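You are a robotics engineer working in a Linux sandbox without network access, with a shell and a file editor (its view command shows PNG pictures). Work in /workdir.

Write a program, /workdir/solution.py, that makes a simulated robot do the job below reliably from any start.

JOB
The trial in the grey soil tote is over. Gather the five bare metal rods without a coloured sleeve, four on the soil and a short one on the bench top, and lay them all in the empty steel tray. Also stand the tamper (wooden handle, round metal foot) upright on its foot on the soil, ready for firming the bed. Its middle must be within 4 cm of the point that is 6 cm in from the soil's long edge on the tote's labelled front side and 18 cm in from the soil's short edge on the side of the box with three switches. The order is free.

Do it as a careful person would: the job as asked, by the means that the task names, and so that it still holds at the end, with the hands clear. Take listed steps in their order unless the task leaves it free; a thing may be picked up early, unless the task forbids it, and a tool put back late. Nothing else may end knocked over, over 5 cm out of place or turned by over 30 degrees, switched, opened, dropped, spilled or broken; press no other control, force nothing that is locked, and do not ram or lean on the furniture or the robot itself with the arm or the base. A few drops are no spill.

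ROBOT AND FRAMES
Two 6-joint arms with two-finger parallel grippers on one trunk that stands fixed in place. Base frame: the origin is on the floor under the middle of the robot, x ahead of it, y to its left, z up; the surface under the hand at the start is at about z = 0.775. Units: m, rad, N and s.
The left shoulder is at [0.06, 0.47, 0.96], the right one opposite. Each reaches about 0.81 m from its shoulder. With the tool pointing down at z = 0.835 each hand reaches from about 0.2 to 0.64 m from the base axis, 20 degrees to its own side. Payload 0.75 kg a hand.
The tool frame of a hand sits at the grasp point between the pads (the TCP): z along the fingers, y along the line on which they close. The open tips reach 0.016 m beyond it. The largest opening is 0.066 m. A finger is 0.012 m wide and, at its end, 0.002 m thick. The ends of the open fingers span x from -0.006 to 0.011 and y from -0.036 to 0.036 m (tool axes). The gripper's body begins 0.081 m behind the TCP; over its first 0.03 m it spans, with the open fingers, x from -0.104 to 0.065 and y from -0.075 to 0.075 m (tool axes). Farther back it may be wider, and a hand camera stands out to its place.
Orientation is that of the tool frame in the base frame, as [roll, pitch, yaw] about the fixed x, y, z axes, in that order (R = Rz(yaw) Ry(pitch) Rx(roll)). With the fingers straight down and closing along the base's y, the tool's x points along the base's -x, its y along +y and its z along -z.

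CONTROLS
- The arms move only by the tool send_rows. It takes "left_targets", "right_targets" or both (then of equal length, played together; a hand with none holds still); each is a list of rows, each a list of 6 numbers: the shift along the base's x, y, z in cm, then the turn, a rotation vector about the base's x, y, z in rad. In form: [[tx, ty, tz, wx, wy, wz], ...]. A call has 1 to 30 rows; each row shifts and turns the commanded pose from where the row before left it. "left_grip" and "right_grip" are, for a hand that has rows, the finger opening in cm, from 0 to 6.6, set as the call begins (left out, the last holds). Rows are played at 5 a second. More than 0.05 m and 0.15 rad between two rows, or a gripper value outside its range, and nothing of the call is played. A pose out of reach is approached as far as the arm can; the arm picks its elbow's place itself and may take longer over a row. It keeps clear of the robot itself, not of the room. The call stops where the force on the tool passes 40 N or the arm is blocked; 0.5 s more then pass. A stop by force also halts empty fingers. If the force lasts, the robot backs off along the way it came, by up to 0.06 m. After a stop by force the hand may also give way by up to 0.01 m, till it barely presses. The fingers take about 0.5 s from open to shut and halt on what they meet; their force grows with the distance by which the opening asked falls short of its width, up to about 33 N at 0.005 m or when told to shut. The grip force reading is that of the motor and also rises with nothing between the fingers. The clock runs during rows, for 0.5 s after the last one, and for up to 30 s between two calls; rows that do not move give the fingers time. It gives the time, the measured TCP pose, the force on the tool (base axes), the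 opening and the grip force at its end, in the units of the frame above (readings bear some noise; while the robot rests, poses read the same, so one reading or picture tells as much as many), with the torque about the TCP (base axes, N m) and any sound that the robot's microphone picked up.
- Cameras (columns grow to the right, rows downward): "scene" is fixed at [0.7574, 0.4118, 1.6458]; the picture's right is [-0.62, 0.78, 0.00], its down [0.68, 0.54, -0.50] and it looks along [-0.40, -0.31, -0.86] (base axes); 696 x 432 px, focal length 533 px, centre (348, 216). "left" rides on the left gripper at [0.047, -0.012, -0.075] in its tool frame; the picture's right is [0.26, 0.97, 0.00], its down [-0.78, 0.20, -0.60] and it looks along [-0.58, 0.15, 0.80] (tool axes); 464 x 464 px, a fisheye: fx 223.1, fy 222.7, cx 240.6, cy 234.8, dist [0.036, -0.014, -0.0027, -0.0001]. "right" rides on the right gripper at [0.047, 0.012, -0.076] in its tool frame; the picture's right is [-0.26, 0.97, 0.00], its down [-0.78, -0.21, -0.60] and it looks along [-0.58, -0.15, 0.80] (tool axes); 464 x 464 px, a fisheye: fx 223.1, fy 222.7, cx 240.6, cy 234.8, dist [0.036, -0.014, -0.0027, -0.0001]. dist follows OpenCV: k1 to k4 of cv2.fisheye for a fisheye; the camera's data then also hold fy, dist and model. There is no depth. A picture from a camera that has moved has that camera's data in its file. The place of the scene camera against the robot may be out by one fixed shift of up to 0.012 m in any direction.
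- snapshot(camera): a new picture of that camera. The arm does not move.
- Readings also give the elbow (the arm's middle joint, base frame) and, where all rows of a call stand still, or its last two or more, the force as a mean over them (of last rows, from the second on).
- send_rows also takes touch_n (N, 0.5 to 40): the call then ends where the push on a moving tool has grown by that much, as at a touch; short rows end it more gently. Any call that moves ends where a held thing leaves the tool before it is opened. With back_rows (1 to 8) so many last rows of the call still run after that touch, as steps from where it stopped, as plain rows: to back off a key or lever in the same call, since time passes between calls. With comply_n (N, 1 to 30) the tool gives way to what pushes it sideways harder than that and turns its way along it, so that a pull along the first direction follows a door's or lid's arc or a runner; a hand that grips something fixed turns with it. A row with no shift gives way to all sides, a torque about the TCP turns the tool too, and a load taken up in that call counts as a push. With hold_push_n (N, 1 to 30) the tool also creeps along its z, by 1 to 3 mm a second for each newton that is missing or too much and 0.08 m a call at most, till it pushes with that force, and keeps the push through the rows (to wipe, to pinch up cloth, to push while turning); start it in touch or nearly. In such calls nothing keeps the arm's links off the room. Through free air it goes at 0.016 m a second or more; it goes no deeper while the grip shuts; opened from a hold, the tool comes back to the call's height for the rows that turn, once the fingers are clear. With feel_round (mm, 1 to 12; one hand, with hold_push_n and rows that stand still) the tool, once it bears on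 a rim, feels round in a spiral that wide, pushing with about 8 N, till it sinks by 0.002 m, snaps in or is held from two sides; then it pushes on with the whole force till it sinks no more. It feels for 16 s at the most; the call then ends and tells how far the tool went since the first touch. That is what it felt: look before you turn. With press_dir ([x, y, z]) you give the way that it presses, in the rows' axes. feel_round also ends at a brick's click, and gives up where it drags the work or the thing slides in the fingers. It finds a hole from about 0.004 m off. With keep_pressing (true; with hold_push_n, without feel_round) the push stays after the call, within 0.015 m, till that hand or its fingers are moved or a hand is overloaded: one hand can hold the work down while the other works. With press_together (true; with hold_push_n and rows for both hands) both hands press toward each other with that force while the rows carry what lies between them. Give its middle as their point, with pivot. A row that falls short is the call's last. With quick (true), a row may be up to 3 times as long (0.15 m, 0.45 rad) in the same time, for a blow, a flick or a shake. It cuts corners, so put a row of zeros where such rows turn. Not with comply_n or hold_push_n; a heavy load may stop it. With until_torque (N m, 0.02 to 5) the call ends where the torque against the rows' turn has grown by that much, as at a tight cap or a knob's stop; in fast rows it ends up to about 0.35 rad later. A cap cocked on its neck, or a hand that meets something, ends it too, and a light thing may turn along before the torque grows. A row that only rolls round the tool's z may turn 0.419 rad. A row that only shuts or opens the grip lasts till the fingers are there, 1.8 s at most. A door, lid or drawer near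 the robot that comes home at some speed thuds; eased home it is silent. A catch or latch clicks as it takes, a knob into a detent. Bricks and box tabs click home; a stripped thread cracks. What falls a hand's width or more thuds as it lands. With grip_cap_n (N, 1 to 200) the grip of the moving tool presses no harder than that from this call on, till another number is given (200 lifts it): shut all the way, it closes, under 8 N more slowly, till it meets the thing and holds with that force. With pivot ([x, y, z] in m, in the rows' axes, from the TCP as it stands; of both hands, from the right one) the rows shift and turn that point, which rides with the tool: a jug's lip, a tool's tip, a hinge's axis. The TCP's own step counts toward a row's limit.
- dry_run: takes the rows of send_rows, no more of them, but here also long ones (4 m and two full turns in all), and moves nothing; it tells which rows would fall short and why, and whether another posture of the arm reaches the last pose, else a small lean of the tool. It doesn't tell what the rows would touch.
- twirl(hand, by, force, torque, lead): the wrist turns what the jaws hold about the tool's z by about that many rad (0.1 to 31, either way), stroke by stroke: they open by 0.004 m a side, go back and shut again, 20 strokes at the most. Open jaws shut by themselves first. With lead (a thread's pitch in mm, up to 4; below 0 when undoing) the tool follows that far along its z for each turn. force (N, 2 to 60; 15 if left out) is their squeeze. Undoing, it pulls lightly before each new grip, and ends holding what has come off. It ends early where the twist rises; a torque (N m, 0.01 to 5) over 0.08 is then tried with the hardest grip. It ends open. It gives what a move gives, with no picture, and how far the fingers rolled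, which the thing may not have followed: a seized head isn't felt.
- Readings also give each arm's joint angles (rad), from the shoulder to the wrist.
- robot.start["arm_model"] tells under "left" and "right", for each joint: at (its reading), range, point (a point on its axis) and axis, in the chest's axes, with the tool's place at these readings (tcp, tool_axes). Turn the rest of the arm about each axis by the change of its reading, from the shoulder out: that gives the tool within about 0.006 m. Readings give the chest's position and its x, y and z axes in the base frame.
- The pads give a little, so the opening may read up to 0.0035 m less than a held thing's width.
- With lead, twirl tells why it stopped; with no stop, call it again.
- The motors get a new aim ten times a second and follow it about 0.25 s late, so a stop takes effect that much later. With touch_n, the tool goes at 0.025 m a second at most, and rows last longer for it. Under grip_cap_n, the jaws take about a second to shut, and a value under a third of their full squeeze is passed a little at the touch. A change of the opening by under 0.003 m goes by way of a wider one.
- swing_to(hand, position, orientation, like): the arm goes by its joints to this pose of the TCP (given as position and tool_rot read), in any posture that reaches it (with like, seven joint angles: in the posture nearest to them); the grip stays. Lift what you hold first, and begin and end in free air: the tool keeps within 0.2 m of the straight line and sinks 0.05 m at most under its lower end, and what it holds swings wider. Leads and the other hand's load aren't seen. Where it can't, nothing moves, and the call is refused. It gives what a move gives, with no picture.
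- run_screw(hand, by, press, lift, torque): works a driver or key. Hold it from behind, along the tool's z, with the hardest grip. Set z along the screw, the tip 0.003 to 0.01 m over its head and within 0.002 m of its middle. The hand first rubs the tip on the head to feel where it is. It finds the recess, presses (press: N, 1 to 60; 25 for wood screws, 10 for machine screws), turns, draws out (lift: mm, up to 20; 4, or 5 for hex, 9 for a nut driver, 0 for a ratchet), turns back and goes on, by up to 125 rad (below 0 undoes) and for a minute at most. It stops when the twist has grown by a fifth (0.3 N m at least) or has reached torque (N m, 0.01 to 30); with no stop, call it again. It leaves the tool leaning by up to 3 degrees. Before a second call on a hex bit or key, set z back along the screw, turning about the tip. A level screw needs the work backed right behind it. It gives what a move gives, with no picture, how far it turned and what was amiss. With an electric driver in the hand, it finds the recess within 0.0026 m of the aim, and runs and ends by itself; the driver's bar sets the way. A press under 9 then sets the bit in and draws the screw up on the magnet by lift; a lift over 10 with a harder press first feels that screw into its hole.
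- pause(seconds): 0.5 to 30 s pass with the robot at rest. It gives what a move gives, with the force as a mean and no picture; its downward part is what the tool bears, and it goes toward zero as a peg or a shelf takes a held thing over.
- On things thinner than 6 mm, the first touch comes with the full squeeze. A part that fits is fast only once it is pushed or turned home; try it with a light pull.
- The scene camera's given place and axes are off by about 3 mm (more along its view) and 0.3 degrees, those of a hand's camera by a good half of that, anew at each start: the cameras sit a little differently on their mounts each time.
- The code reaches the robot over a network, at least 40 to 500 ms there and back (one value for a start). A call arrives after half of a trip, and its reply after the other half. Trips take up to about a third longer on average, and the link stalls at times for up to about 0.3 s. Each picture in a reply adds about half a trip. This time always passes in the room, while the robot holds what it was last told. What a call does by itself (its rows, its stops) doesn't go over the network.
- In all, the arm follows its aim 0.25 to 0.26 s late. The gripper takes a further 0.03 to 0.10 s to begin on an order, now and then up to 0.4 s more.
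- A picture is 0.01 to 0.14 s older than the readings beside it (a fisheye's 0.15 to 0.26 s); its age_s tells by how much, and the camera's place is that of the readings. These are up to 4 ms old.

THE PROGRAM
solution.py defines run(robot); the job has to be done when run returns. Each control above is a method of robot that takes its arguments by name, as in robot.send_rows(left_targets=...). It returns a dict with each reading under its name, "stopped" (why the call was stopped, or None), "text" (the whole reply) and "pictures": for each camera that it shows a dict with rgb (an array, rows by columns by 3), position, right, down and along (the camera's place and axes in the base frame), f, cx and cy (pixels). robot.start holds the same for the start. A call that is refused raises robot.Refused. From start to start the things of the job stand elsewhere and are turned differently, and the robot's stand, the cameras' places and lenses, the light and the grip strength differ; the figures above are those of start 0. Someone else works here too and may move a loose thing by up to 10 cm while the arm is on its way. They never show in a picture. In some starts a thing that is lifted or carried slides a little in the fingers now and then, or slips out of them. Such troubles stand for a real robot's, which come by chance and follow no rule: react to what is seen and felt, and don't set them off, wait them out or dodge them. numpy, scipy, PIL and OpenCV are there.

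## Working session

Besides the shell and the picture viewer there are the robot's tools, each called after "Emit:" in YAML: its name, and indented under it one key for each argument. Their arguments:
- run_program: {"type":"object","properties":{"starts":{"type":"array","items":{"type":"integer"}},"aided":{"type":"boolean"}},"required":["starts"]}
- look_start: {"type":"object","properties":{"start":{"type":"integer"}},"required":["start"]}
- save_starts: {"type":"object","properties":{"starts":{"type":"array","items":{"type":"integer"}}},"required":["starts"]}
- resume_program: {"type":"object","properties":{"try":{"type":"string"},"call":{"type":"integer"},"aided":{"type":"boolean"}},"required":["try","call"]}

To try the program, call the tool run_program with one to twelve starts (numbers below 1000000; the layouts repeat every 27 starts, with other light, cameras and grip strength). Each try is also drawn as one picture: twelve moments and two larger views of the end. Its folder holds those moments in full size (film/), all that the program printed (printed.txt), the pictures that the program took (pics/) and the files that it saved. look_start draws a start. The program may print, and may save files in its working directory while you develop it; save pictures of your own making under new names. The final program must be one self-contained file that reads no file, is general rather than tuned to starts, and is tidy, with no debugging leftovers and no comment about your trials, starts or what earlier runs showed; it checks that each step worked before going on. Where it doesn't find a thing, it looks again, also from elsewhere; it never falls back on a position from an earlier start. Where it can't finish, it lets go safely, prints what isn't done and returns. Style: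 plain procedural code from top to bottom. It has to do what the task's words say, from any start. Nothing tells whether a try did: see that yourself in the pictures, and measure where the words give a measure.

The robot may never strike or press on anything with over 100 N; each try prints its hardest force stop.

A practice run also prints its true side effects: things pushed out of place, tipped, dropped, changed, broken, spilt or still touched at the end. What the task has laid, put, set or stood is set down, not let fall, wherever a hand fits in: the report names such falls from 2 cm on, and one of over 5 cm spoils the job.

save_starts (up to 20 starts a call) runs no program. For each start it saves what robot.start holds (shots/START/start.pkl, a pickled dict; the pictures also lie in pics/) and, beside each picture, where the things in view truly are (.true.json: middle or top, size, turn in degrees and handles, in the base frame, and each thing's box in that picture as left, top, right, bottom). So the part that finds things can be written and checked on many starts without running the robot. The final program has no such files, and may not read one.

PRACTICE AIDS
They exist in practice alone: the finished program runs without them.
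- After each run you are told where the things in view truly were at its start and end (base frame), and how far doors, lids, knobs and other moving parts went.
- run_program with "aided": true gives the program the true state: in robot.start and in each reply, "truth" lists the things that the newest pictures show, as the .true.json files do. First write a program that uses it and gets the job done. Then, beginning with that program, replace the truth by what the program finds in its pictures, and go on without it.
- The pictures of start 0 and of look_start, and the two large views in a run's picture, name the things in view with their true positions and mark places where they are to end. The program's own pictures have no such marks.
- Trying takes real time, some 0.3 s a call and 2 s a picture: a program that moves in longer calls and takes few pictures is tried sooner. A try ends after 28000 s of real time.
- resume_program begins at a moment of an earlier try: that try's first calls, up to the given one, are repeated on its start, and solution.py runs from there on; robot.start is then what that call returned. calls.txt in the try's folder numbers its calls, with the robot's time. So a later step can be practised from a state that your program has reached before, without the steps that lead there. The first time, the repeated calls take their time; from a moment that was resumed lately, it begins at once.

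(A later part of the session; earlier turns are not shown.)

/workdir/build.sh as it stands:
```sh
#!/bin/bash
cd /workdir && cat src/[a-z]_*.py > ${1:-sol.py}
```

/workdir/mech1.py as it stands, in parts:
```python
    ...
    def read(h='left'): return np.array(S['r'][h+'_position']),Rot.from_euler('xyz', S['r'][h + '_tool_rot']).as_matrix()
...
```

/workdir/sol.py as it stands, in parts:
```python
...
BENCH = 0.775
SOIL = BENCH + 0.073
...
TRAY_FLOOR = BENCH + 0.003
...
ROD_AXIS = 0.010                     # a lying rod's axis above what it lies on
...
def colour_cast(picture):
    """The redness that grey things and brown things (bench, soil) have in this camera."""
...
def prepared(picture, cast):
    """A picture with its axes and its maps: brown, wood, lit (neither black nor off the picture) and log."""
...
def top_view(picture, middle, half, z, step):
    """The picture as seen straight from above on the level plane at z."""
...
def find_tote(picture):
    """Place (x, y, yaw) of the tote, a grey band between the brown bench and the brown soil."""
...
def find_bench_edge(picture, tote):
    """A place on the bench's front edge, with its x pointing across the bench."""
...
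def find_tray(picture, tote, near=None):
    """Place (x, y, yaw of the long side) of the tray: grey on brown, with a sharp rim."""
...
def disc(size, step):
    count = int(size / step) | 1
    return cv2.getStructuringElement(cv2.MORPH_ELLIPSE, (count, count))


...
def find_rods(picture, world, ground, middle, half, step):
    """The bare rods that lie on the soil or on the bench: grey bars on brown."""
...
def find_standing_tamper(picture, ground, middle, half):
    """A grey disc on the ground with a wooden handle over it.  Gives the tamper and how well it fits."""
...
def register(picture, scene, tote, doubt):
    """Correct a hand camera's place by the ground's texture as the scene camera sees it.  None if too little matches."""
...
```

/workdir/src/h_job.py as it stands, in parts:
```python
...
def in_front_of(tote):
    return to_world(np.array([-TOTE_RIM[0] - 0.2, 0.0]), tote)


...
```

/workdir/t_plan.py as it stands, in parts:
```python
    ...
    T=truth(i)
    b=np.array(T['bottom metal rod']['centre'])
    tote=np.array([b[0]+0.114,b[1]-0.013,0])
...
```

```bash
cd /workdir && grep -v "^      reg" runs/009_start2/printed.txt | sed -n '18,330p' | cut -c1-170 | sed 's/metal rod//; s/          TRUE/   T/' | grep -v "^   rod\|^   tamper \[\|^   tray \["
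```

```text
   16.9 l n15 [ 462.   210.  1025.9] [-32.7   0.3  -5.8] L0.565 F [-18  13  -9] g65.8   
      look1 off [-11.1  13.6   2.6] twist [ 1.3  1.7 -1. ] 
   30.2 l n18 [659.6 317.1 959.4] [ 2.5 -7.5 25. ] L0.569 F [-22   6  -2] g65.8   
   T soil probe [660. 600. 785.   0.   0.]
      look2 off [-12.4  18.1  -0.9] twist [ 0.7  2.2 -1.8] 
   again ['(659 320 4 L128 w13 s0.97 yy g0.848)']
   grasp [ 0.661  0.321  0.868  0.077 -0.09   0.35 ] 0.49 (659 320 4 L128 w13 s0.99 yy g0.848)
   34.4 l n3 [663.  323.5 932.5] [ 4.4 -5.4 20.9] L0.580 F [-26   7  -5] g28.9   
   35.6 l n3 [662.  323.1 907.7] [ 4.6 -5.1 20. ] L0.576 F [ 5 -1  6] g28.9   
      look3 off [-12.4  17.5  -1.2] twist [ 0.8  2.2 -1.7] 
   again ['(644 318 5 L96 w13 s0.96 yn g0.848)']
   38.7 l n2 [661.2 319.1 892.6] [ 4.6 -5.1 19.9] L0.573 F [ 5 -2  5] g28.9   
   42.1 l n14 [660.6 317.7 856. ] [ 4.5 -5.  20.4] L0.565 F [ 5 -2  6] g28.8 HP  
   down [ -0.5  -2.8 -11.9  -2.1   2.1   6.7] [-1.1 -2.8]
   43.2 l n2 [660.8 318.6 856.2] [ 4.5 -5.1 20.4] L0.565 F [-16   5   4] g12.4   
   45.0 l n6 [665.2 312.1 908.9] [ 4.7 -4.9 19.7] L0.583 F [-28  10  -4] g12.4   
   T top  [676. 297. 910. -88.  87.]
   lay [0.401 0.334 0.798 0.288 0.15  0.356] 0.1
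   46.9 l n5 [667.2 310.3 945.6] [  4.9 -12.6  23.7] L0.573 F [29 -8  1] g12.4   
   T top  [678. 295. 946. -86.  91.]
   48.1 l n3 [666.2 312.1 969.1] [  4.5 -13.6  25.3] L0.573 F [13 -5 -3] g12.4   
   T top  [677. 297. 970. -86.  92.]
   51.7 l n15 [399.  334.7 953.1] [16.   7.5 23.3] L0.383 F [ 1 -1  6] g12.3   
   T top  [409. 321. 954. -75.  90.]
   52.8 l n3 [400.4 332.9 918.6] [16.6  8.7 20.4] L0.381 F [ 1 -1  5] g12.3   
   T top  [410. 319. 920. -75.  87.]
      look4 off [-15.6  18.4   2.1] twist [-0.4  1.6 -1.9] 
   tray check [-0.003  0.014  0.06 ] 0.18
   57.0 l n7 [402.  335.1 827.4] [16.3  8.5 20.4] L0.358 F [ 2 -3  6] g12.3   
   T top  [415. 322. 826. -76.  87.]
   60.6 l n15 [404. 335. 801.] [16.4  8.3 20.8] L0.355 F [ 1 -3  8] g12.3 HP  
   T top  [417. 322. 800. -75.  87.]
   62.4 l n6 [404. 335. 801.] [16.3  8.3 21. ] L0.355 F [ 1 -1 10] g12.3 HP  
   down [ 2.5  1.   2.5 -3.1 -5.8 10. ]
   64.2 l n2 [404.7 335.5 802.1] [16.4  8.3 21.1] L0.355 F [-1  2  2] g24.3   
   T top  [417. 323. 789. -74.  88.]
   66.0 l n6 [397.2 339.5 863.3] [16.4 10.1 19. ] L0.365 F [-1  1 -9] g24.3   
   T top  [411. 345. 789.  98.  88.]
   66.9 l n2 [398.1 338.8 879.4] [16.5 10.1 19. ] L0.371 F [ 1  0 -9] g24.3   
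   69.9 l n12 [ 275.4  577.2 1089.6] [ 0.6 -1.9  0.9] L0.407 F [-6 -4 -8] g65.9   
   78.8 l n14 [ 447.1  221.7 1026.8] [-32.7   0.   -5.7] L0.563 F [-18  13  -9] g65.9   
      look5 off [-12.4  13.7   2. ] twist [ 1.2  1.5 -1. ] 
   90.6 l n42 [ 490.5  221.4 1014.8] [-63.3  -3.2 -12.9] L0.605 F [-12   7  -2] g65.9   
   93.6 l n42 [534.7 231.1 999.9] [-96.7   1.7 -14.2] L0.604 F [-19  11  -6] g65.9   
   94.8 l n26 [542.3 233.  995.9] [-102.2    1.1  -15.6] L0.606 F [ 0 -1  2] g65.9   
   95.7 l n25 [545.3 235.7 994.8] [-105.5    0.7  -16.4] L0.606 F [-1  0  3] g65.9   
   96.9 l n24 [550.2 239.7 991.9] [-110.5   -0.2  -18.1] L0.606 F [-9  5  0] g65.9   
  101.8 l n22 [656.4 265.6 933.6] [-183.3   -7.7  -36.9] L0.559 F [ 24 -12  -1] g65.9   
  103.0 l n3 [659.1 265.3 956. ] [-182.8   -8.3  -39.6] L0.560 F [ 0  1 -8] g65.9   
      look6 off [-14.7  17.3  -3.6] twist [ 0.2 -0.2 -1.9] 
   again ['(661 263 -1 L132 w11 s0.90 ny g0.848)']
   grasp [ 0.657  0.263  0.864 -3.165 -0.    -0.55 ] 0.67 (661 263 -1 L132 w11 s0.90 ny g0.848)
  107.1 l n5 [653.8 261.3 957.1] [-181.     0.7  -34. ] L0.568 F [-22  10  -4] g29.1   
   T hand rake [893. 545. 796.   0.   0.]
  108.2 l n3 [656.3 263.8 928. ] [-181.     0.1  -31.5] L0.570 F [-17   6   0] g29.1   
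  109.4 l n3 [659.8 263.  902.9] [-181.6    0.4  -31.6] L0.567 F [ 4 -2  6] g29.1   
      look7 off [-13.5  17.3  -2.3] twist [ 0.1 -0.2 -1.8] 
   again []
  113.0 l n3 [659.6 265.1 907.8] [-181.6   -3.5  -35.2] L0.559 F [ 25 -12  -1] g29.1   
  114.2 l n3 [660.8 263.3 929.4] [-182.    -2.7  -37. ] L0.559 F [17 -9 -3] g29.1   
  120.8 l n48 [ 404.4  472.6 1054.4] [-59.1  -0.9 -16.3] L0.489 F [16 -1  3] g65.9   
  124.9 l n48 [ 275.7  577.6 1111.6] [ 0.6  0.8 -4.5] L0.439 F [8 3 4] g65.9   
  126.1 l n3 [ 267.5  581.  1081.3] [ 0.1 -0.1 -0.6] L0.404 F [10  3  7] g65.9   
  133.8 l n14 [ 436.4  225.5 1023.7] [-32.3   0.6  -4.7] L0.554 F [-16  12  -8] g65.9   
      look8 off [-13.6  14.5   2.7] twist [ 1.2  1.4 -1. ] 
  143.8 l n41 [ 496.8  232.4 1010.4] [-74.9  -2.8 -15.6] L0.606 F [-10   7  -2] g65.9   
  146.6 l n41 [540.2 239.  975.6] [-105.1    1.8  -15.5] L0.591 F [ 28 -18   6] g65.9   
  151.8 l n23 [657.6 264.  953.4] [-182.8   -1.4  -36.1] L0.564 F [17 -8 -1] g65.9   
      look9 off [-14.6  17.2  -2.7] twist [ 0.1 -0.2 -1.8] 
   again ['(660 263 -1 L134 w11 s0.91 ny g0.848)']
   grasp [ 0.656  0.263  0.863 -3.161 -0.    -0.6  ] 0.64 (660 263 -1 L134 w11 s0.94 ny g0.848)
  155.2 l n3 [656.3 265.  941.1] [-180.9    0.2  -35.6] L0.560 F [15 -6  2] g29.1   
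  156.2 l n2 [656.  262.2 938.3] [-181.2    0.7  -35.3] L0.560 F [-21  10  -4] g29.1   
  157.5 l n4 [654.7 262.9 902.2] [-181.2    0.1  -34.8] L0.553 F [-8  4  2] g29.1   
      look10 off [-12.9  18.   -1.1] twist [ 0.1 -0.1 -1.9] 
   again ['(703 262 -1 L52 w11 s0.66 ny g0.848)']
  160.5 l n2 [656.2 263.5 887.5] [-180.4   -0.1  -34.2] L0.553 F [-2  2  4] g29.1   
  163.7 l n13 [657.3 261.7 853.7] [-180.5    0.1  -34.8] L0.547 F [ 4 -2  7] g29.0 HP  
   down [ 1.4 -0.5 -9.8  2.2  2.4 -8.1] [ 4.4 -0.4]
  164.8 l n2 [657.8 262.9 853.7] [-180.7    0.   -34.8] L0.547 F [-9  4  6] g14.7   
  166.6 l n6 [658.1 259.3 885. ] [-180.6   -0.9  -32.3] L0.562 F [-10   6  -5] g14.7   
   T thick  [676. 245. 889. -93.  86.]
   lay [ 0.413  0.283  0.793 -2.853  0.    -0.608] 0.41
  168.7 l n6 [662.2 257.3 948.5] [-180.7   -1.1  -37.2] L0.566 F [ 5 -2 -8] g14.7   
   T thick  [680. 243. 952. -90.  91.]
  172.1 l n14 [413.8 284.6 950.8] [-163.2    1.   -37.8] L0.374 F [ 2 -2  5] g14.6   
   T thick  [431. 274. 955. -72.  92.]
  173.4 l n4 [411.5 281.8 914.4] [-163.8   -0.1  -35.3] L0.368 F [ 0 -2  4] g14.6   
   T thick  [429. 271. 919. -73.  90.]
      look11 off [-14.5  19.1   0.3] twist [ 1.2 -0.5 -1.5] 
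   tray check [ 0.002 -0.001 -0.005] 0.49
  177.7 l n7 [413.1 282.  824.2] [-163.7   -0.3  -34.7] L0.349 F [ 0 -3  5] g14.6   
   T thick  [433. 272. 828. -73.  90.]
  181.5 l n16 [415.1 282.2 794.1] [-163.6    0.1  -35.5] L0.348 F [-3  3  8] g14.6 HP  
   T thick  [435. 272. 799. -73.  91.]
   down [  2.4  -1.3   0.7  -1.4   1.6 -11.7]
  183.5 l n2 [415.1 282.  794.3] [-163.6    0.1  -35.6] L0.348 F [-1  3  0] g26.2   
   T thick  [436. 276. 791. -74.  88.]
  185.4 l n6 [407.1 286.7 856.5] [-163.7   -1.6  -33.7] L0.351 F [  0   0 -10] g26.2   
  186.3 l n2 [407.2 286.5 871.6] [-163.6   -1.6  -33.5] L0.355 F [  0   1 -10] g26.2   
  192.9 l n43 [ 310.4  505.9 1036.8] [-38.5   0.3 -11.1] L0.400 F [ 1  0 -7] g65.7   
  196.1 l n43 [ 278.9  575.7 1087.3] [ 0.6  1.4 -3. ] L0.416 F [-1 -1 -8] g65.7   
  204.2 l n14 [ 435.8  223.2 1032.7] [-32.1   0.4  -5. ] L0.561 F [-17  13  -9] g65.7   
      look12 off [-14.6  16.    3.9] twist [ 1.2  1.  -0.9] 
  214.7 l n41 [ 486.4  218.6 1016. ] [-65.3   1.  -15.2] L0.605 F [-9  7 -2] g65.7   
  217.4 l n41 [532.4 214.4 999.3] [-93.7   8.2 -17.5] L0.601 F [-19  14  -7] g65.7   
  219.0 l n25 [547.4 212.8 991.6] [-104.8    6.9  -21.1] L0.606 F [-8  6  1] g65.7   
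  224.1 l n22 [662.4 200.4 931.4] [-176.8    2.3  -43.1] L0.571 F [14 -9 -4] g65.7   
  225.2 l n3 [666.1 202.5 955.2] [-176.3    2.9  -45.7] L0.572 F [ 21 -13   0] g65.7   
      look13 off [-12.8  17.4  -3.7] twist [ 0.6 -0.6 -1.7] 
   again ['(668 201 4 L152 w15 s0.97 ny g0.848)']
   grasp [ 0.656  0.2    0.863 -3.069 -0.    -0.65 ] 0.86 (668 201 4 L152 w15 s1.00 ny g0.848)
  229.8 l n4 [656.6 200.7 955.9] [-176.     1.2  -39.2] L0.582 F [-23  15  -3] g28.8   
  230.9 l n3 [656.3 200.9 932.8] [-175.9   -0.   -37.4] L0.583 F [-1  0  4] g28.8   
  232.1 l n3 [655.8 200.5 898.5] [-175.6    0.2  -37.2] L0.577 F [2 0 4] g28.8   
      look14 off [-12.4  17.4  -2.4] twist [ 0.5 -0.7 -1.5] 
   again ['(712 204 4 L68 w14 s0.94 ny g0.848)']
  235.2 l n2 [655.2 201.5 886.9] [-176.1   -0.1  -37.3] L0.573 F [ 4 -3  5] g28.8   
  238.3 l n13 [656.2 200.8 862.4] [-176.1    0.2  -38.1] L0.569 F [0 0 9] g28.7 HP  
   down [  0.5   0.5  -0.8   2.5   3.5 -15.4] [-4.4  0.4]
  239.5 l n2 [656.6 200.8 860.5] [-176.6   -0.   -38.1] L0.568 F [ 4 -2  8] g14.7   
  241.2 l n6 [662.3 197.  908. ] [-176.5   -0.3  -36.9] L0.586 F [-26  16  -2] g14.8   
   T long  [686. 184. 904. -87.  89.]
   lay [ 0.419  0.234  0.793 -2.851  0.    -0.666] 0.72
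  243.1 l n5 [662.4 196.2 944.1] [-175.9    7.   -40.7] L0.574 F [ 19 -12  -2] g14.8   
   T long  [687. 184. 941. -86.  93.]
  244.3 l n3 [663.  195.8 965.7] [-176.6    8.4  -42.7] L0.572 F [ 27 -16   1] g14.8   
   T long  [688. 183. 963. -86.  95.]
  247.6 l n14 [417.7 236.8 950.3] [-163.1    1.5  -40.9] L0.399 F [ 2 -1  4] g14.8   
   T long  [441. 229. 948. -73.  93.]
  249.0 l n4 [417.  233.3 911.5] [-163.9   -0.1  -38.1] L0.396 F [-3  3  2] g14.8   
   T long  [440. 226. 909. -73.  91.]
      look15 off [-12.7  19.8  -0.1] twist [ 1.4 -0.6 -1.5] 
   tray check [-0.    -0.001 -0.002] 0.51
  253.4 l n7 [421.  232.8 823.2] [-163.3   -0.2  -38.1] L0.384 F [ 0 -2  4] g14.8   
   T long  [446. 224. 819. -73.  91.]
  257.2 l n16 [423.3 232.4 793.5] [-163.4    0.3  -38.8] L0.383 F [-3 -1  9] g15.3 HP  
   T long  [448. 224. 790. -74.  88.]
   down [  4.7  -1.3   0.4  -0.8   5.8 -11.3]
  259.0 l n2 [423.2 232.4 793.8] [-163.6    0.3  -38.8] L0.383 F [ 0 -2  1] g27.3   
   T long  [449. 220. 791. -74.  88.]
  260.8 l n6 [417.8 237.1 851.1] [-163.3   -1.8  -37. ] L0.387 F [ 0  1 -9] g27.0   
   T long  [444. 237. 791. -72.  88.]
  261.8 l n2 [417.7 237.3 866.9] [-163.4   -1.8  -37. ] L0.389 F [ 0  1 -9] g27.0   
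  268.3 l n44 [ 314.6  488.  1035.3] [-41.4   0.7 -12.1] L0.402 F [ 7 -1 -3] g65.9   
  271.7 l n44 [ 276.6  575.2 1090. ] [ 0.9  1.5 -3.1] L0.416 F [ 3  0 -8] g65.9   
  279.4 l n14 [ 434.8  226.7 1033.4] [-32.2   0.2  -4.7] L0.558 F [-16  12  -8] g65.9   
      look16 off [-13.9  16.6   4.1] twist [ 1.4  1.  -1. ] 
  289.7 l n43 [ 483.1  210.4 1020. ] [-64.7   2.  -14.7] L0.606 F [-9  7 -2] g65.9   
  292.9 l n43 [537.  195.3 979.2] [-98.6   9.2 -14. ] L0.594 F [ 27 -20   6] g65.9   
  298.4 l n25 [662.1 169.2 954. ] [-182.1   12.   -42.2] L0.575 F [ 25 -15   1] g65.9   
      look17 off [-10.8  17.3  -1.3] twist [ 0.3 -0.9 -2. ] 
   again ['(664 169 -1 L140 w14 s0.91 ny g0.848)']
   grasp [ 0.659  0.169  0.864 -3.165  0.09  -0.65 ] 1.11 (664 169 -1 L140 w14 s1.00 ny g0.848)
  302.2 l n4 [659.  172.1 953.1] [-181.9    6.4  -38.8] L0.583 F [-23  15  -4] g28.8   
  303.4 l n3 [659.6 170.3 927.8] [-181.6    4.9  -37. ] L0.586 F [-24  15  -3] g28.8   
  304.5 l n3 [659.  168.9 901.5] [-181.2    5.3  -37.4] L0.580 F [ 3 -1  4] g28.8   
      look18 off [-11.5  17.1  -1.9] twist [ 0.3 -1.  -1.7] 
   again []
  307.9 l n4 [660.2 167.3 915.9] [-181.3    6.6  -41.1] L0.573 F [ 25 -16  -1] g28.8   
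  309.0 l n3 [659.  167.5 947.1] [-181.4    8.3  -43.3] L0.571 F [16 -9 -4] g28.8   
  315.6 l n50 [ 412.4  431.6 1057.6] [-64.6   3.4 -19.5] L0.494 F [15 -5  2] g65.8   
  320.1 l n50 [ 274.6  581.8 1112.7] [ 0.5  1.2 -4. ] L0.439 F [11  3  6] g65.8   
  321.3 l n3 [ 267.4  579.9 1080.1] [ 0.5 -0.4 -0.5] L0.403 F [9 3 7] g65.8   
  329.7 l n14 [ 432.9  224.1 1028. ] [-33.    0.4  -4.8] L0.555 F [-17  12  -7] g65.8   
      look19 off [-13.3  14.9   2.8] twist [ 1.2  1.3 -1. ] 
  340.1 l n44 [ 484.4  210.2 1015.3] [-66.2   2.  -15.6] L0.605 F [-10  10  -2] g65.8   
  343.5 l n44 [543.9 198.4 993.6] [-102.5   11.1  -16.2] L0.595 F [-20  15  -8] g65.8   
  348.8 l n24 [662.5 166.9 932.2] [-181.8   10.6  -42.9] L0.572 F [ 25 -17   0] g65.8   
  350.0 l n3 [666.7 168.1 952.9] [-181.9   10.6  -45.2] L0.574 F [ 1  0 -7] g65.8   
      look20 off [-10.7  17.1  -1.8] twist [ 0.5 -1.  -2. ] 
   again ['(664 168 -1 L140 w14 s0.98 ny g0.848)']
   grasp [ 0.66   0.169  0.864 -3.157  0.09  -0.65 ] 1.14 (664 168 -1 L140 w14 s1.00 ny g0.848)
  354.1 l n4 [660.1 170.1 962.4] [-181.3    6.5  -39.8] L0.585 F [-23  16  -4] g29.0   
  355.2 l n3 [660.7 169.5 928.5] [-180.8    5.1  -37.2] L0.587 F [-25  16  -3] g29.0   
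  356.4 l n3 [657.2 168.4 897.5] [-181.     4.7  -37.2] L0.579 F [ 9 -4  4] g29.0   
      look21 off [-11.1  16.5  -0.8] twist [ 0.4 -0.9 -1.8] 
   again ['(708 167 -2 L52 w14 s0.75 ny g0.848)']
  359.2 l n2 [658.9 167.5 893.7] [-182.1    5.4  -37.5] L0.578 F [ 4 -3  5] g29.0   
  360.1 l n2 [659.5 169.2 889. ] [-182.1    5.4  -37.5] L0.577 F [ 1 -2  4] g29.0   
  363.5 l n14 [660.6 169.  857.9] [-182.3    5.4  -37.7] L0.573 F [ 0 -2 12] g29.0 HP  
   down [ 1.  -0.1 -6.3 -3.5  3.4 -7.9] [ 5.  -0.2]
  364.6 l n2 [661.  168.  858.3] [-182.2    5.6  -38. ] L0.573 F [ 6 -6 11] g14.6   
  366.4 l n6 [665.8 168.5 903.8] [-182.     5.1  -36.6] L0.587 F [-26  16  -4] g14.6   
   T bottom  [683. 156. 901. -92.  90.]
   lay [ 0.44   0.188  0.793 -2.856  0.    -0.663] 0.8
  368.3 l n5 [669.1 170.1 938.4] [-181.4    9.4  -43.3] L0.574 F [ 28 -17  -1] g14.6   
   T bottom  [686. 158. 936. -92.  96.]
  369.5 l n3 [666.6 168.9 964.7] [-182.1   11.   -45.3] L0.571 F [ 27 -16   0] g14.6   
   T bottom  [684. 157. 963. -93.  98.]
  372.8 l n14 [440.3 188.5 946.6] [-164.1    1.6  -40.9] L0.442 F [ 1 -1  5] g14.6   
   T bottom  [456. 180. 944. -74.  94.]
  374.0 l n3 [436.2 186.9 912.8] [-163.7   -0.6  -38. ] L0.442 F [-5  4  3] g14.6   
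   T bottom  [452. 178. 911. -73.  91.]
      look22 off [-12.6  20.4  -1.8] twist [ 1.4 -1.  -1.2] 
   tray check [-0.001  0.001 -0.005] 0.5
  378.1 l n6 [441.5 187.4 824.3] [-163.8    0.2  -38. ] L0.430 F [ 1 -3  5] g14.6   
   T bottom  [460. 176. 824. -73.  92.]
  381.9 l n16 [442.8 187.1 792.1] [-163.9    0.5  -38.6] L0.429 F [-4  1 12] g14.6 HP  
   T bottom  [461. 176. 793. -74.  92.]
   down [ 2.5 -0.6 -1.  -4.8  8.8 -9.9]
  383.9 l n2 [443.3 186.8 792.6] [-164.5    0.2  -38.6] L0.429 F [ 2 -4  1] g26.2   
   T bottom  [463. 173. 789. -74.  88.]
  385.7 l n6 [438.1 192.4 846.3] [-163.8   -1.7  -37.1] L0.432 F [ 1  0 -9] g26.2   
   T bottom  [458. 192. 789.  90.  88.]
  386.7 l n2 [438.3 191.7 861.2] [-163.9   -1.7  -37. ] L0.434 F [ 1  1 -8] g26.2   
  393.2 l n44 [ 320.7  475.3 1038.7] [-41.3   1.1 -12. ] L0.411 F [13 -3  2] g65.9   
  396.6 l n44 [ 276.   575.  1094.2] [ 1.3  1.3 -3.1] L0.421 F [ 2  1 -7] g65.9   
  405.3 l n14 [ 435.6  223.4 1033.7] [-32.7   0.7  -4.7] L0.563 F [-16  12  -8] g65.9   
      look23 off [-12.1  15.6   2.6] twist [ 1.4  1.5 -0.9] 
  415.5 l n14 [295.8  12.8 958.2] [-45.    0.2  34.5] L0.453 F [ 3 -2  6] g65.9   
      look24 off [-11.2  17.3  -1.4] twist [-0.3  1.4 -1.8] 
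   tamper again [ 0.316 -0.005  0.775] 0.78
  419.6 l n6 [315.7  -4.1 867.7] [-45.    0.4  33.8] L0.456 F [-6 11  4] g65.9   
  420.6 l n2 [319.6  -8.7 873.3] [-45.   -0.3  34.5] L0.460 F [-7 13  2] g65.9   
  422.0 l n2 [320.8  -9.4 874.2] [-44.9  -0.3  34.6] L0.461 F [-5 12  2] g26.8   
  423.6 l n5 [320.5  -8.5 908.2] [-44.8   0.6  32.2] L0.475 F [  1   1 -11] g26.8   
   T soil tamper [ 327.  -11.  877. -102.    2.]
  426.3 l n10 [ 324.5  -17.  1061.2] [-44.9   0.5  32.5] L0.541 F [ -1   2 -10] g26.8   
   T soil tamper [ 330.  -21. 1029. -102.    1.]
  431.1 l n21 [ 646.7  274.4 1040.4] [-19.   -1.3  36.6] L0.565 F [ 2 -1  6] g26.8   
   T soil tamper [ 650.  262. 1009.  -76.    4.]
  432.2 l n3 [ 647.   274.6 1015.1] [-18.3   0.2  34.5] L0.562 F [-6  3  0] g26.8   
   T soil tamper [649. 263. 984. -76.   1.]
      look25 off [-13.5  15.7  -0.5] twist [ 0.4  1.3 -1.8] 
  436.0 l n4 [646.3 272.8 978.4] [-18.8   0.   34.6] L0.550 F [ 3 -1  4] g26.8   
   T soil tamper [651. 264. 946. -76.   1.]
  439.8 l n16 [647.5 272.6 947.8] [-18.7  -0.1  35.4] L0.539 F [ 4 -1  8] g26.8 HP  
   T soil tamper [651. 264. 916. -76.   0.]
   down [-0.3  0.2  0.5 -2.  -1.3 13.9]
  441.8 l n2 [647.6 273.  948. ] [-18.6   0.2  35.4] L0.539 F [-5  2 -2] g65.7   
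  443.6 l n6 [ 646.2  273.3 1000.8] [-18.7   0.2  33.1] L0.562 F [-6  2 -7] g65.7   
  445.2 l n5 [ 651.1  271.7 1052.6] [-18.5   0.1  38.1] L0.571 F [ 1  0 -8] g65.7   
  449.1 l n17 [ 266.8  582.2 1113.3] [-0.2 -0.7  2.5] L0.421 F [6 4 3] g65.7   
  450.3 l n3 [ 267.9  577.9 1083.2] [-0.1  0.3  0.6] L0.399 F [2 2 7] g65.7   
  459.1 l n14 [ 445.9  222.1 1026. ] [-32.6   0.3  -6. ] L0.562 F [-18  12  -9] g65.7   
      look26 off [-10.8  14.6   2. ] twist [ 1.5  1.8 -1. ] 
  470.0 l n17 [435.4  -7.  884.8] [  0.1 -12.5  14.5] L0.573 F [-7 11  1] g65.7   
      look27 off [-11.8  14.6  -0.2] twist [-0.2  1.7 -1.6] 
   again ['(434 -8 -0 L118 w15 s0.96 yy g0.775)']
   grasp [ 0.441 -0.007  0.795 -0.006 -0.18   0.25 ] 0.3 (434 -8 -0 L118 w15 s0.96 yy g0.775)
  473.3 l n3 [437.4  -6.4 861.4] [-0.3 -9.9 14.2] L0.573 F [-8  8  3] g28.9   
  474.5 l n3 [442.5  -8.7 833.7] [ -0.6 -10.7  14.5] L0.572 F [ 2 -3  6] g28.9   
   T sleeved rod [ 760. -350.  855.  -40.    0.]
```

View /workdir/runs/009_start2/film.png

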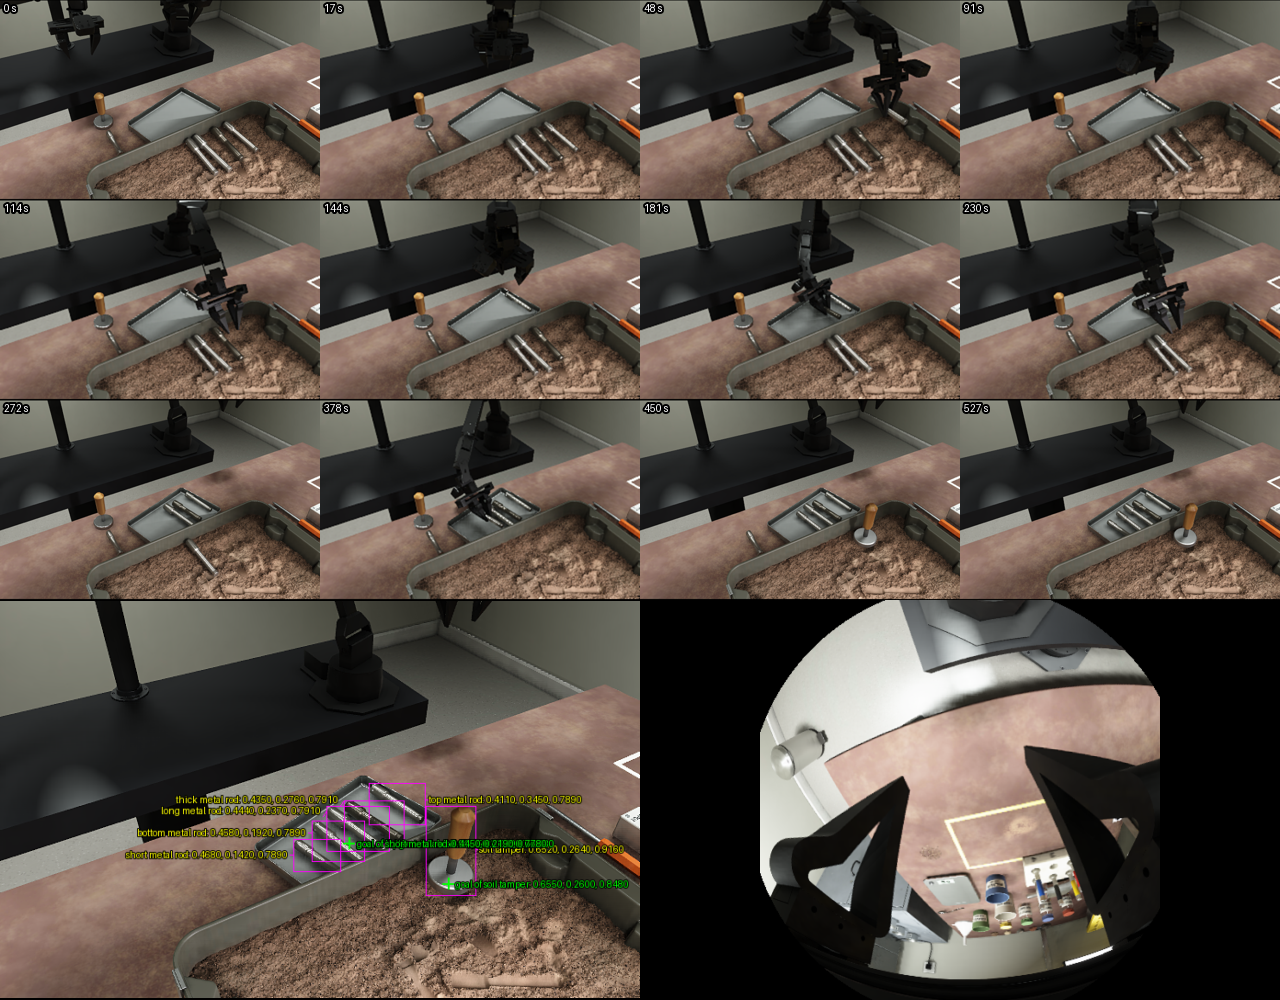

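```bash
cd /workdir && cat > lk.py <<'EOF'
import pickle,glob,cv2,numpy as np,time,json
exec(open('/workdir/sol.py').read())
np.set_printoptions(suppress=True,linewidth=200,precision=3)
def load(run,k):
    d=pickle.load(open(glob.glob(f'/workdir/runs/{run:03d}_*/look{k:02d}.pkl')[0],'rb'))
    p=d['picture']; q=prepared(p,d['cast']); q.update(position=p['position'],axes=p['axes'],lit=d['lit'].astype(np.float32)); d['picture']=q
    return d
def looks(run): return sorted(int(f[-6:-4]) for f in glob.glob(f'/workdir/runs/{run:03d}_*/look*.pkl'))
def scene_pic(run,n=1):
    f=sorted(glob.glob(f'/workdir/runs/{run:03d}_*/pics/*_scene.png'))[n]
    j=json.load(open(f[:-3]+'json')); j['rgb']=cv2.imread(f)[...,::-1].copy()
    return prepared(j,colour_cast(j))
EOF
./build.sh && cat > t1.py <<'EOF'
from lk import *
d=load(9,26); w=d['world']; s=scene_pic(9); w['scene']=s; p=d['picture']
def T(n,f):
    t=time.process_time(); r=f(); print(n,'%.2f'%(time.process_time()-t)); return r
T('tote',lambda:find_tote(s)); T('edge',lambda:find_bench_edge(s,w['tote'])); T('tray',lambda:find_tray(s,w['tote'])); T('traynear',lambda:find_tray(p,w['tote'],w['tray']))
T('tamper',lambda:find_standing_tamper(s,BENCH,in_front_of(w['tote']),(0.22,0.44)))
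T('rods soil',lambda:find_rods(s,w,SOIL,w['tote'][:2],(0.2,0.29),0.0015))
T('rods bench',lambda:find_rods(s,w,BENCH,in_front_of(w['tote']),(0.22,0.44),0.0015))
T('rods near',lambda:find_rods(p,w,BENCH,(0.43,0),(0.11,0.11),0.001))
T('reg',lambda:register(p,s,w['tote'],0.025))
import cProfile,pstats
for f in (lambda:register(p,s,w['tote'],0.025),lambda:find_rods(s,w,BENCH,in_front_of(w['tote']),(0.22,0.44),0.0015),lambda:find_tray(s,w['tote'])):
    pr=cProfile.Profile(); pr.runcall(f); pstats.Stats(pr).sort_stats('tottime').print_stats(6)
ims=[]
for k in (5,12,19,23,30):
    d=load(9,k); w=d['world']
    v=top_view(d['picture'],w['tray'][:2],(0.19,0.19),TRAY_FLOOR+ROD_AXIS,0.0015)
    g=v['log'].mean(-1)
    r=cv2.morphologyEx(g,cv2.MORPH_CLOSE,disc(0.032,0.0015))-cv2.morphologyEx(g,cv2.MORPH_OPEN,disc(0.010,0.0015))
    ims.append(np.vstack([np.exp(v['log'])[...,::-1]-12,np.dstack([np.clip(r/0.3,0,1)*255]*3)]))
cv2.imwrite('v/a.png',np.hstack(ims))
EOF
python3 t1.py | grep -v "^$" | cut -c1-150
```

```text
tote 1.82
edge 0.04
tray 4.48
traynear 0.31
tamper 0.24
rods soil 0.66
rods bench 0.92
rods near 0.26
      reg 121 126 [-0.4 -0.2 -0.1] [ 0.  -0.1 -0. ]
reg 2.53
      reg 121 126 [-0.4 -0.2 -0.1] [ 0.  -0.1 -0. ]
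         88111 function calls (88056 primitive calls) in 2.555 seconds
   Ordered by: internal time
   List reduced from 279 to 6 due to restriction <6>
   ncalls  tottime  percall  cumtime  percall filename:lineno(function)
     4408    0.738    0.000    0.738    0.000 {method 'reduce' of 'numpy.ufunc' objects}
      325    0.356    0.001    0.356    0.001 {matchTemplate}
       24    0.242    0.010    0.242    0.010 <string>:184(slide)
        8    0.219    0.027    0.239    0.030 <string>:110(project)
       32    0.198    0.006    0.198    0.006 {GaussianBlur}
       24    0.127    0.005    0.908    0.038 <string>:75(outside)
         22065 function calls (22038 primitive calls) in 0.967 seconds
   Ordered by: internal time
   List reduced from 284 to 6 due to restriction <6>
   ncalls  tottime  percall  cumtime  percall filename:lineno(function)
       30    0.436    0.015    0.436    0.015 {filter2D}
      443    0.149    0.000    0.149    0.000 {method 'reduce' of 'numpy.ufunc' objects}
       30    0.142    0.005    0.142    0.005 <string>:184(slide)
        1    0.037    0.037    0.967    0.967 <string>:345(find_rods)
      101    0.035    0.000    0.046    0.000 <string>:65(to_local)
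      775    0.021    0.000    0.021    0.000 {built-in method numpy.array}
         16742 function calls in 3.842 seconds
   Ordered by: internal time
   List reduced from 110 to 6 due to restriction <6>
   ncalls  tottime  percall  cumtime  percall filename:lineno(function)
       76    1.883    0.025    2.597    0.034 <string>:200(silhouette)
      118    0.521    0.004    0.521    0.004 <string>:184(slide)
      152    0.285    0.002    0.746    0.005 <string>:180(at)
      320    0.272    0.001    0.272    0.001 {method 'reduce' of 'numpy.ufunc' objects}
      360    0.205    0.001    0.205    0.001 {method 'astype' of 'numpy.ndarray' objects}
      156    0.200    0.001    0.200    0.001 {remap}[ WARN:0@19.009] global loadsave.cpp:1063 imwrite_ Unsupported depth image for selected encoder is fallbacked to CV_8U.
```

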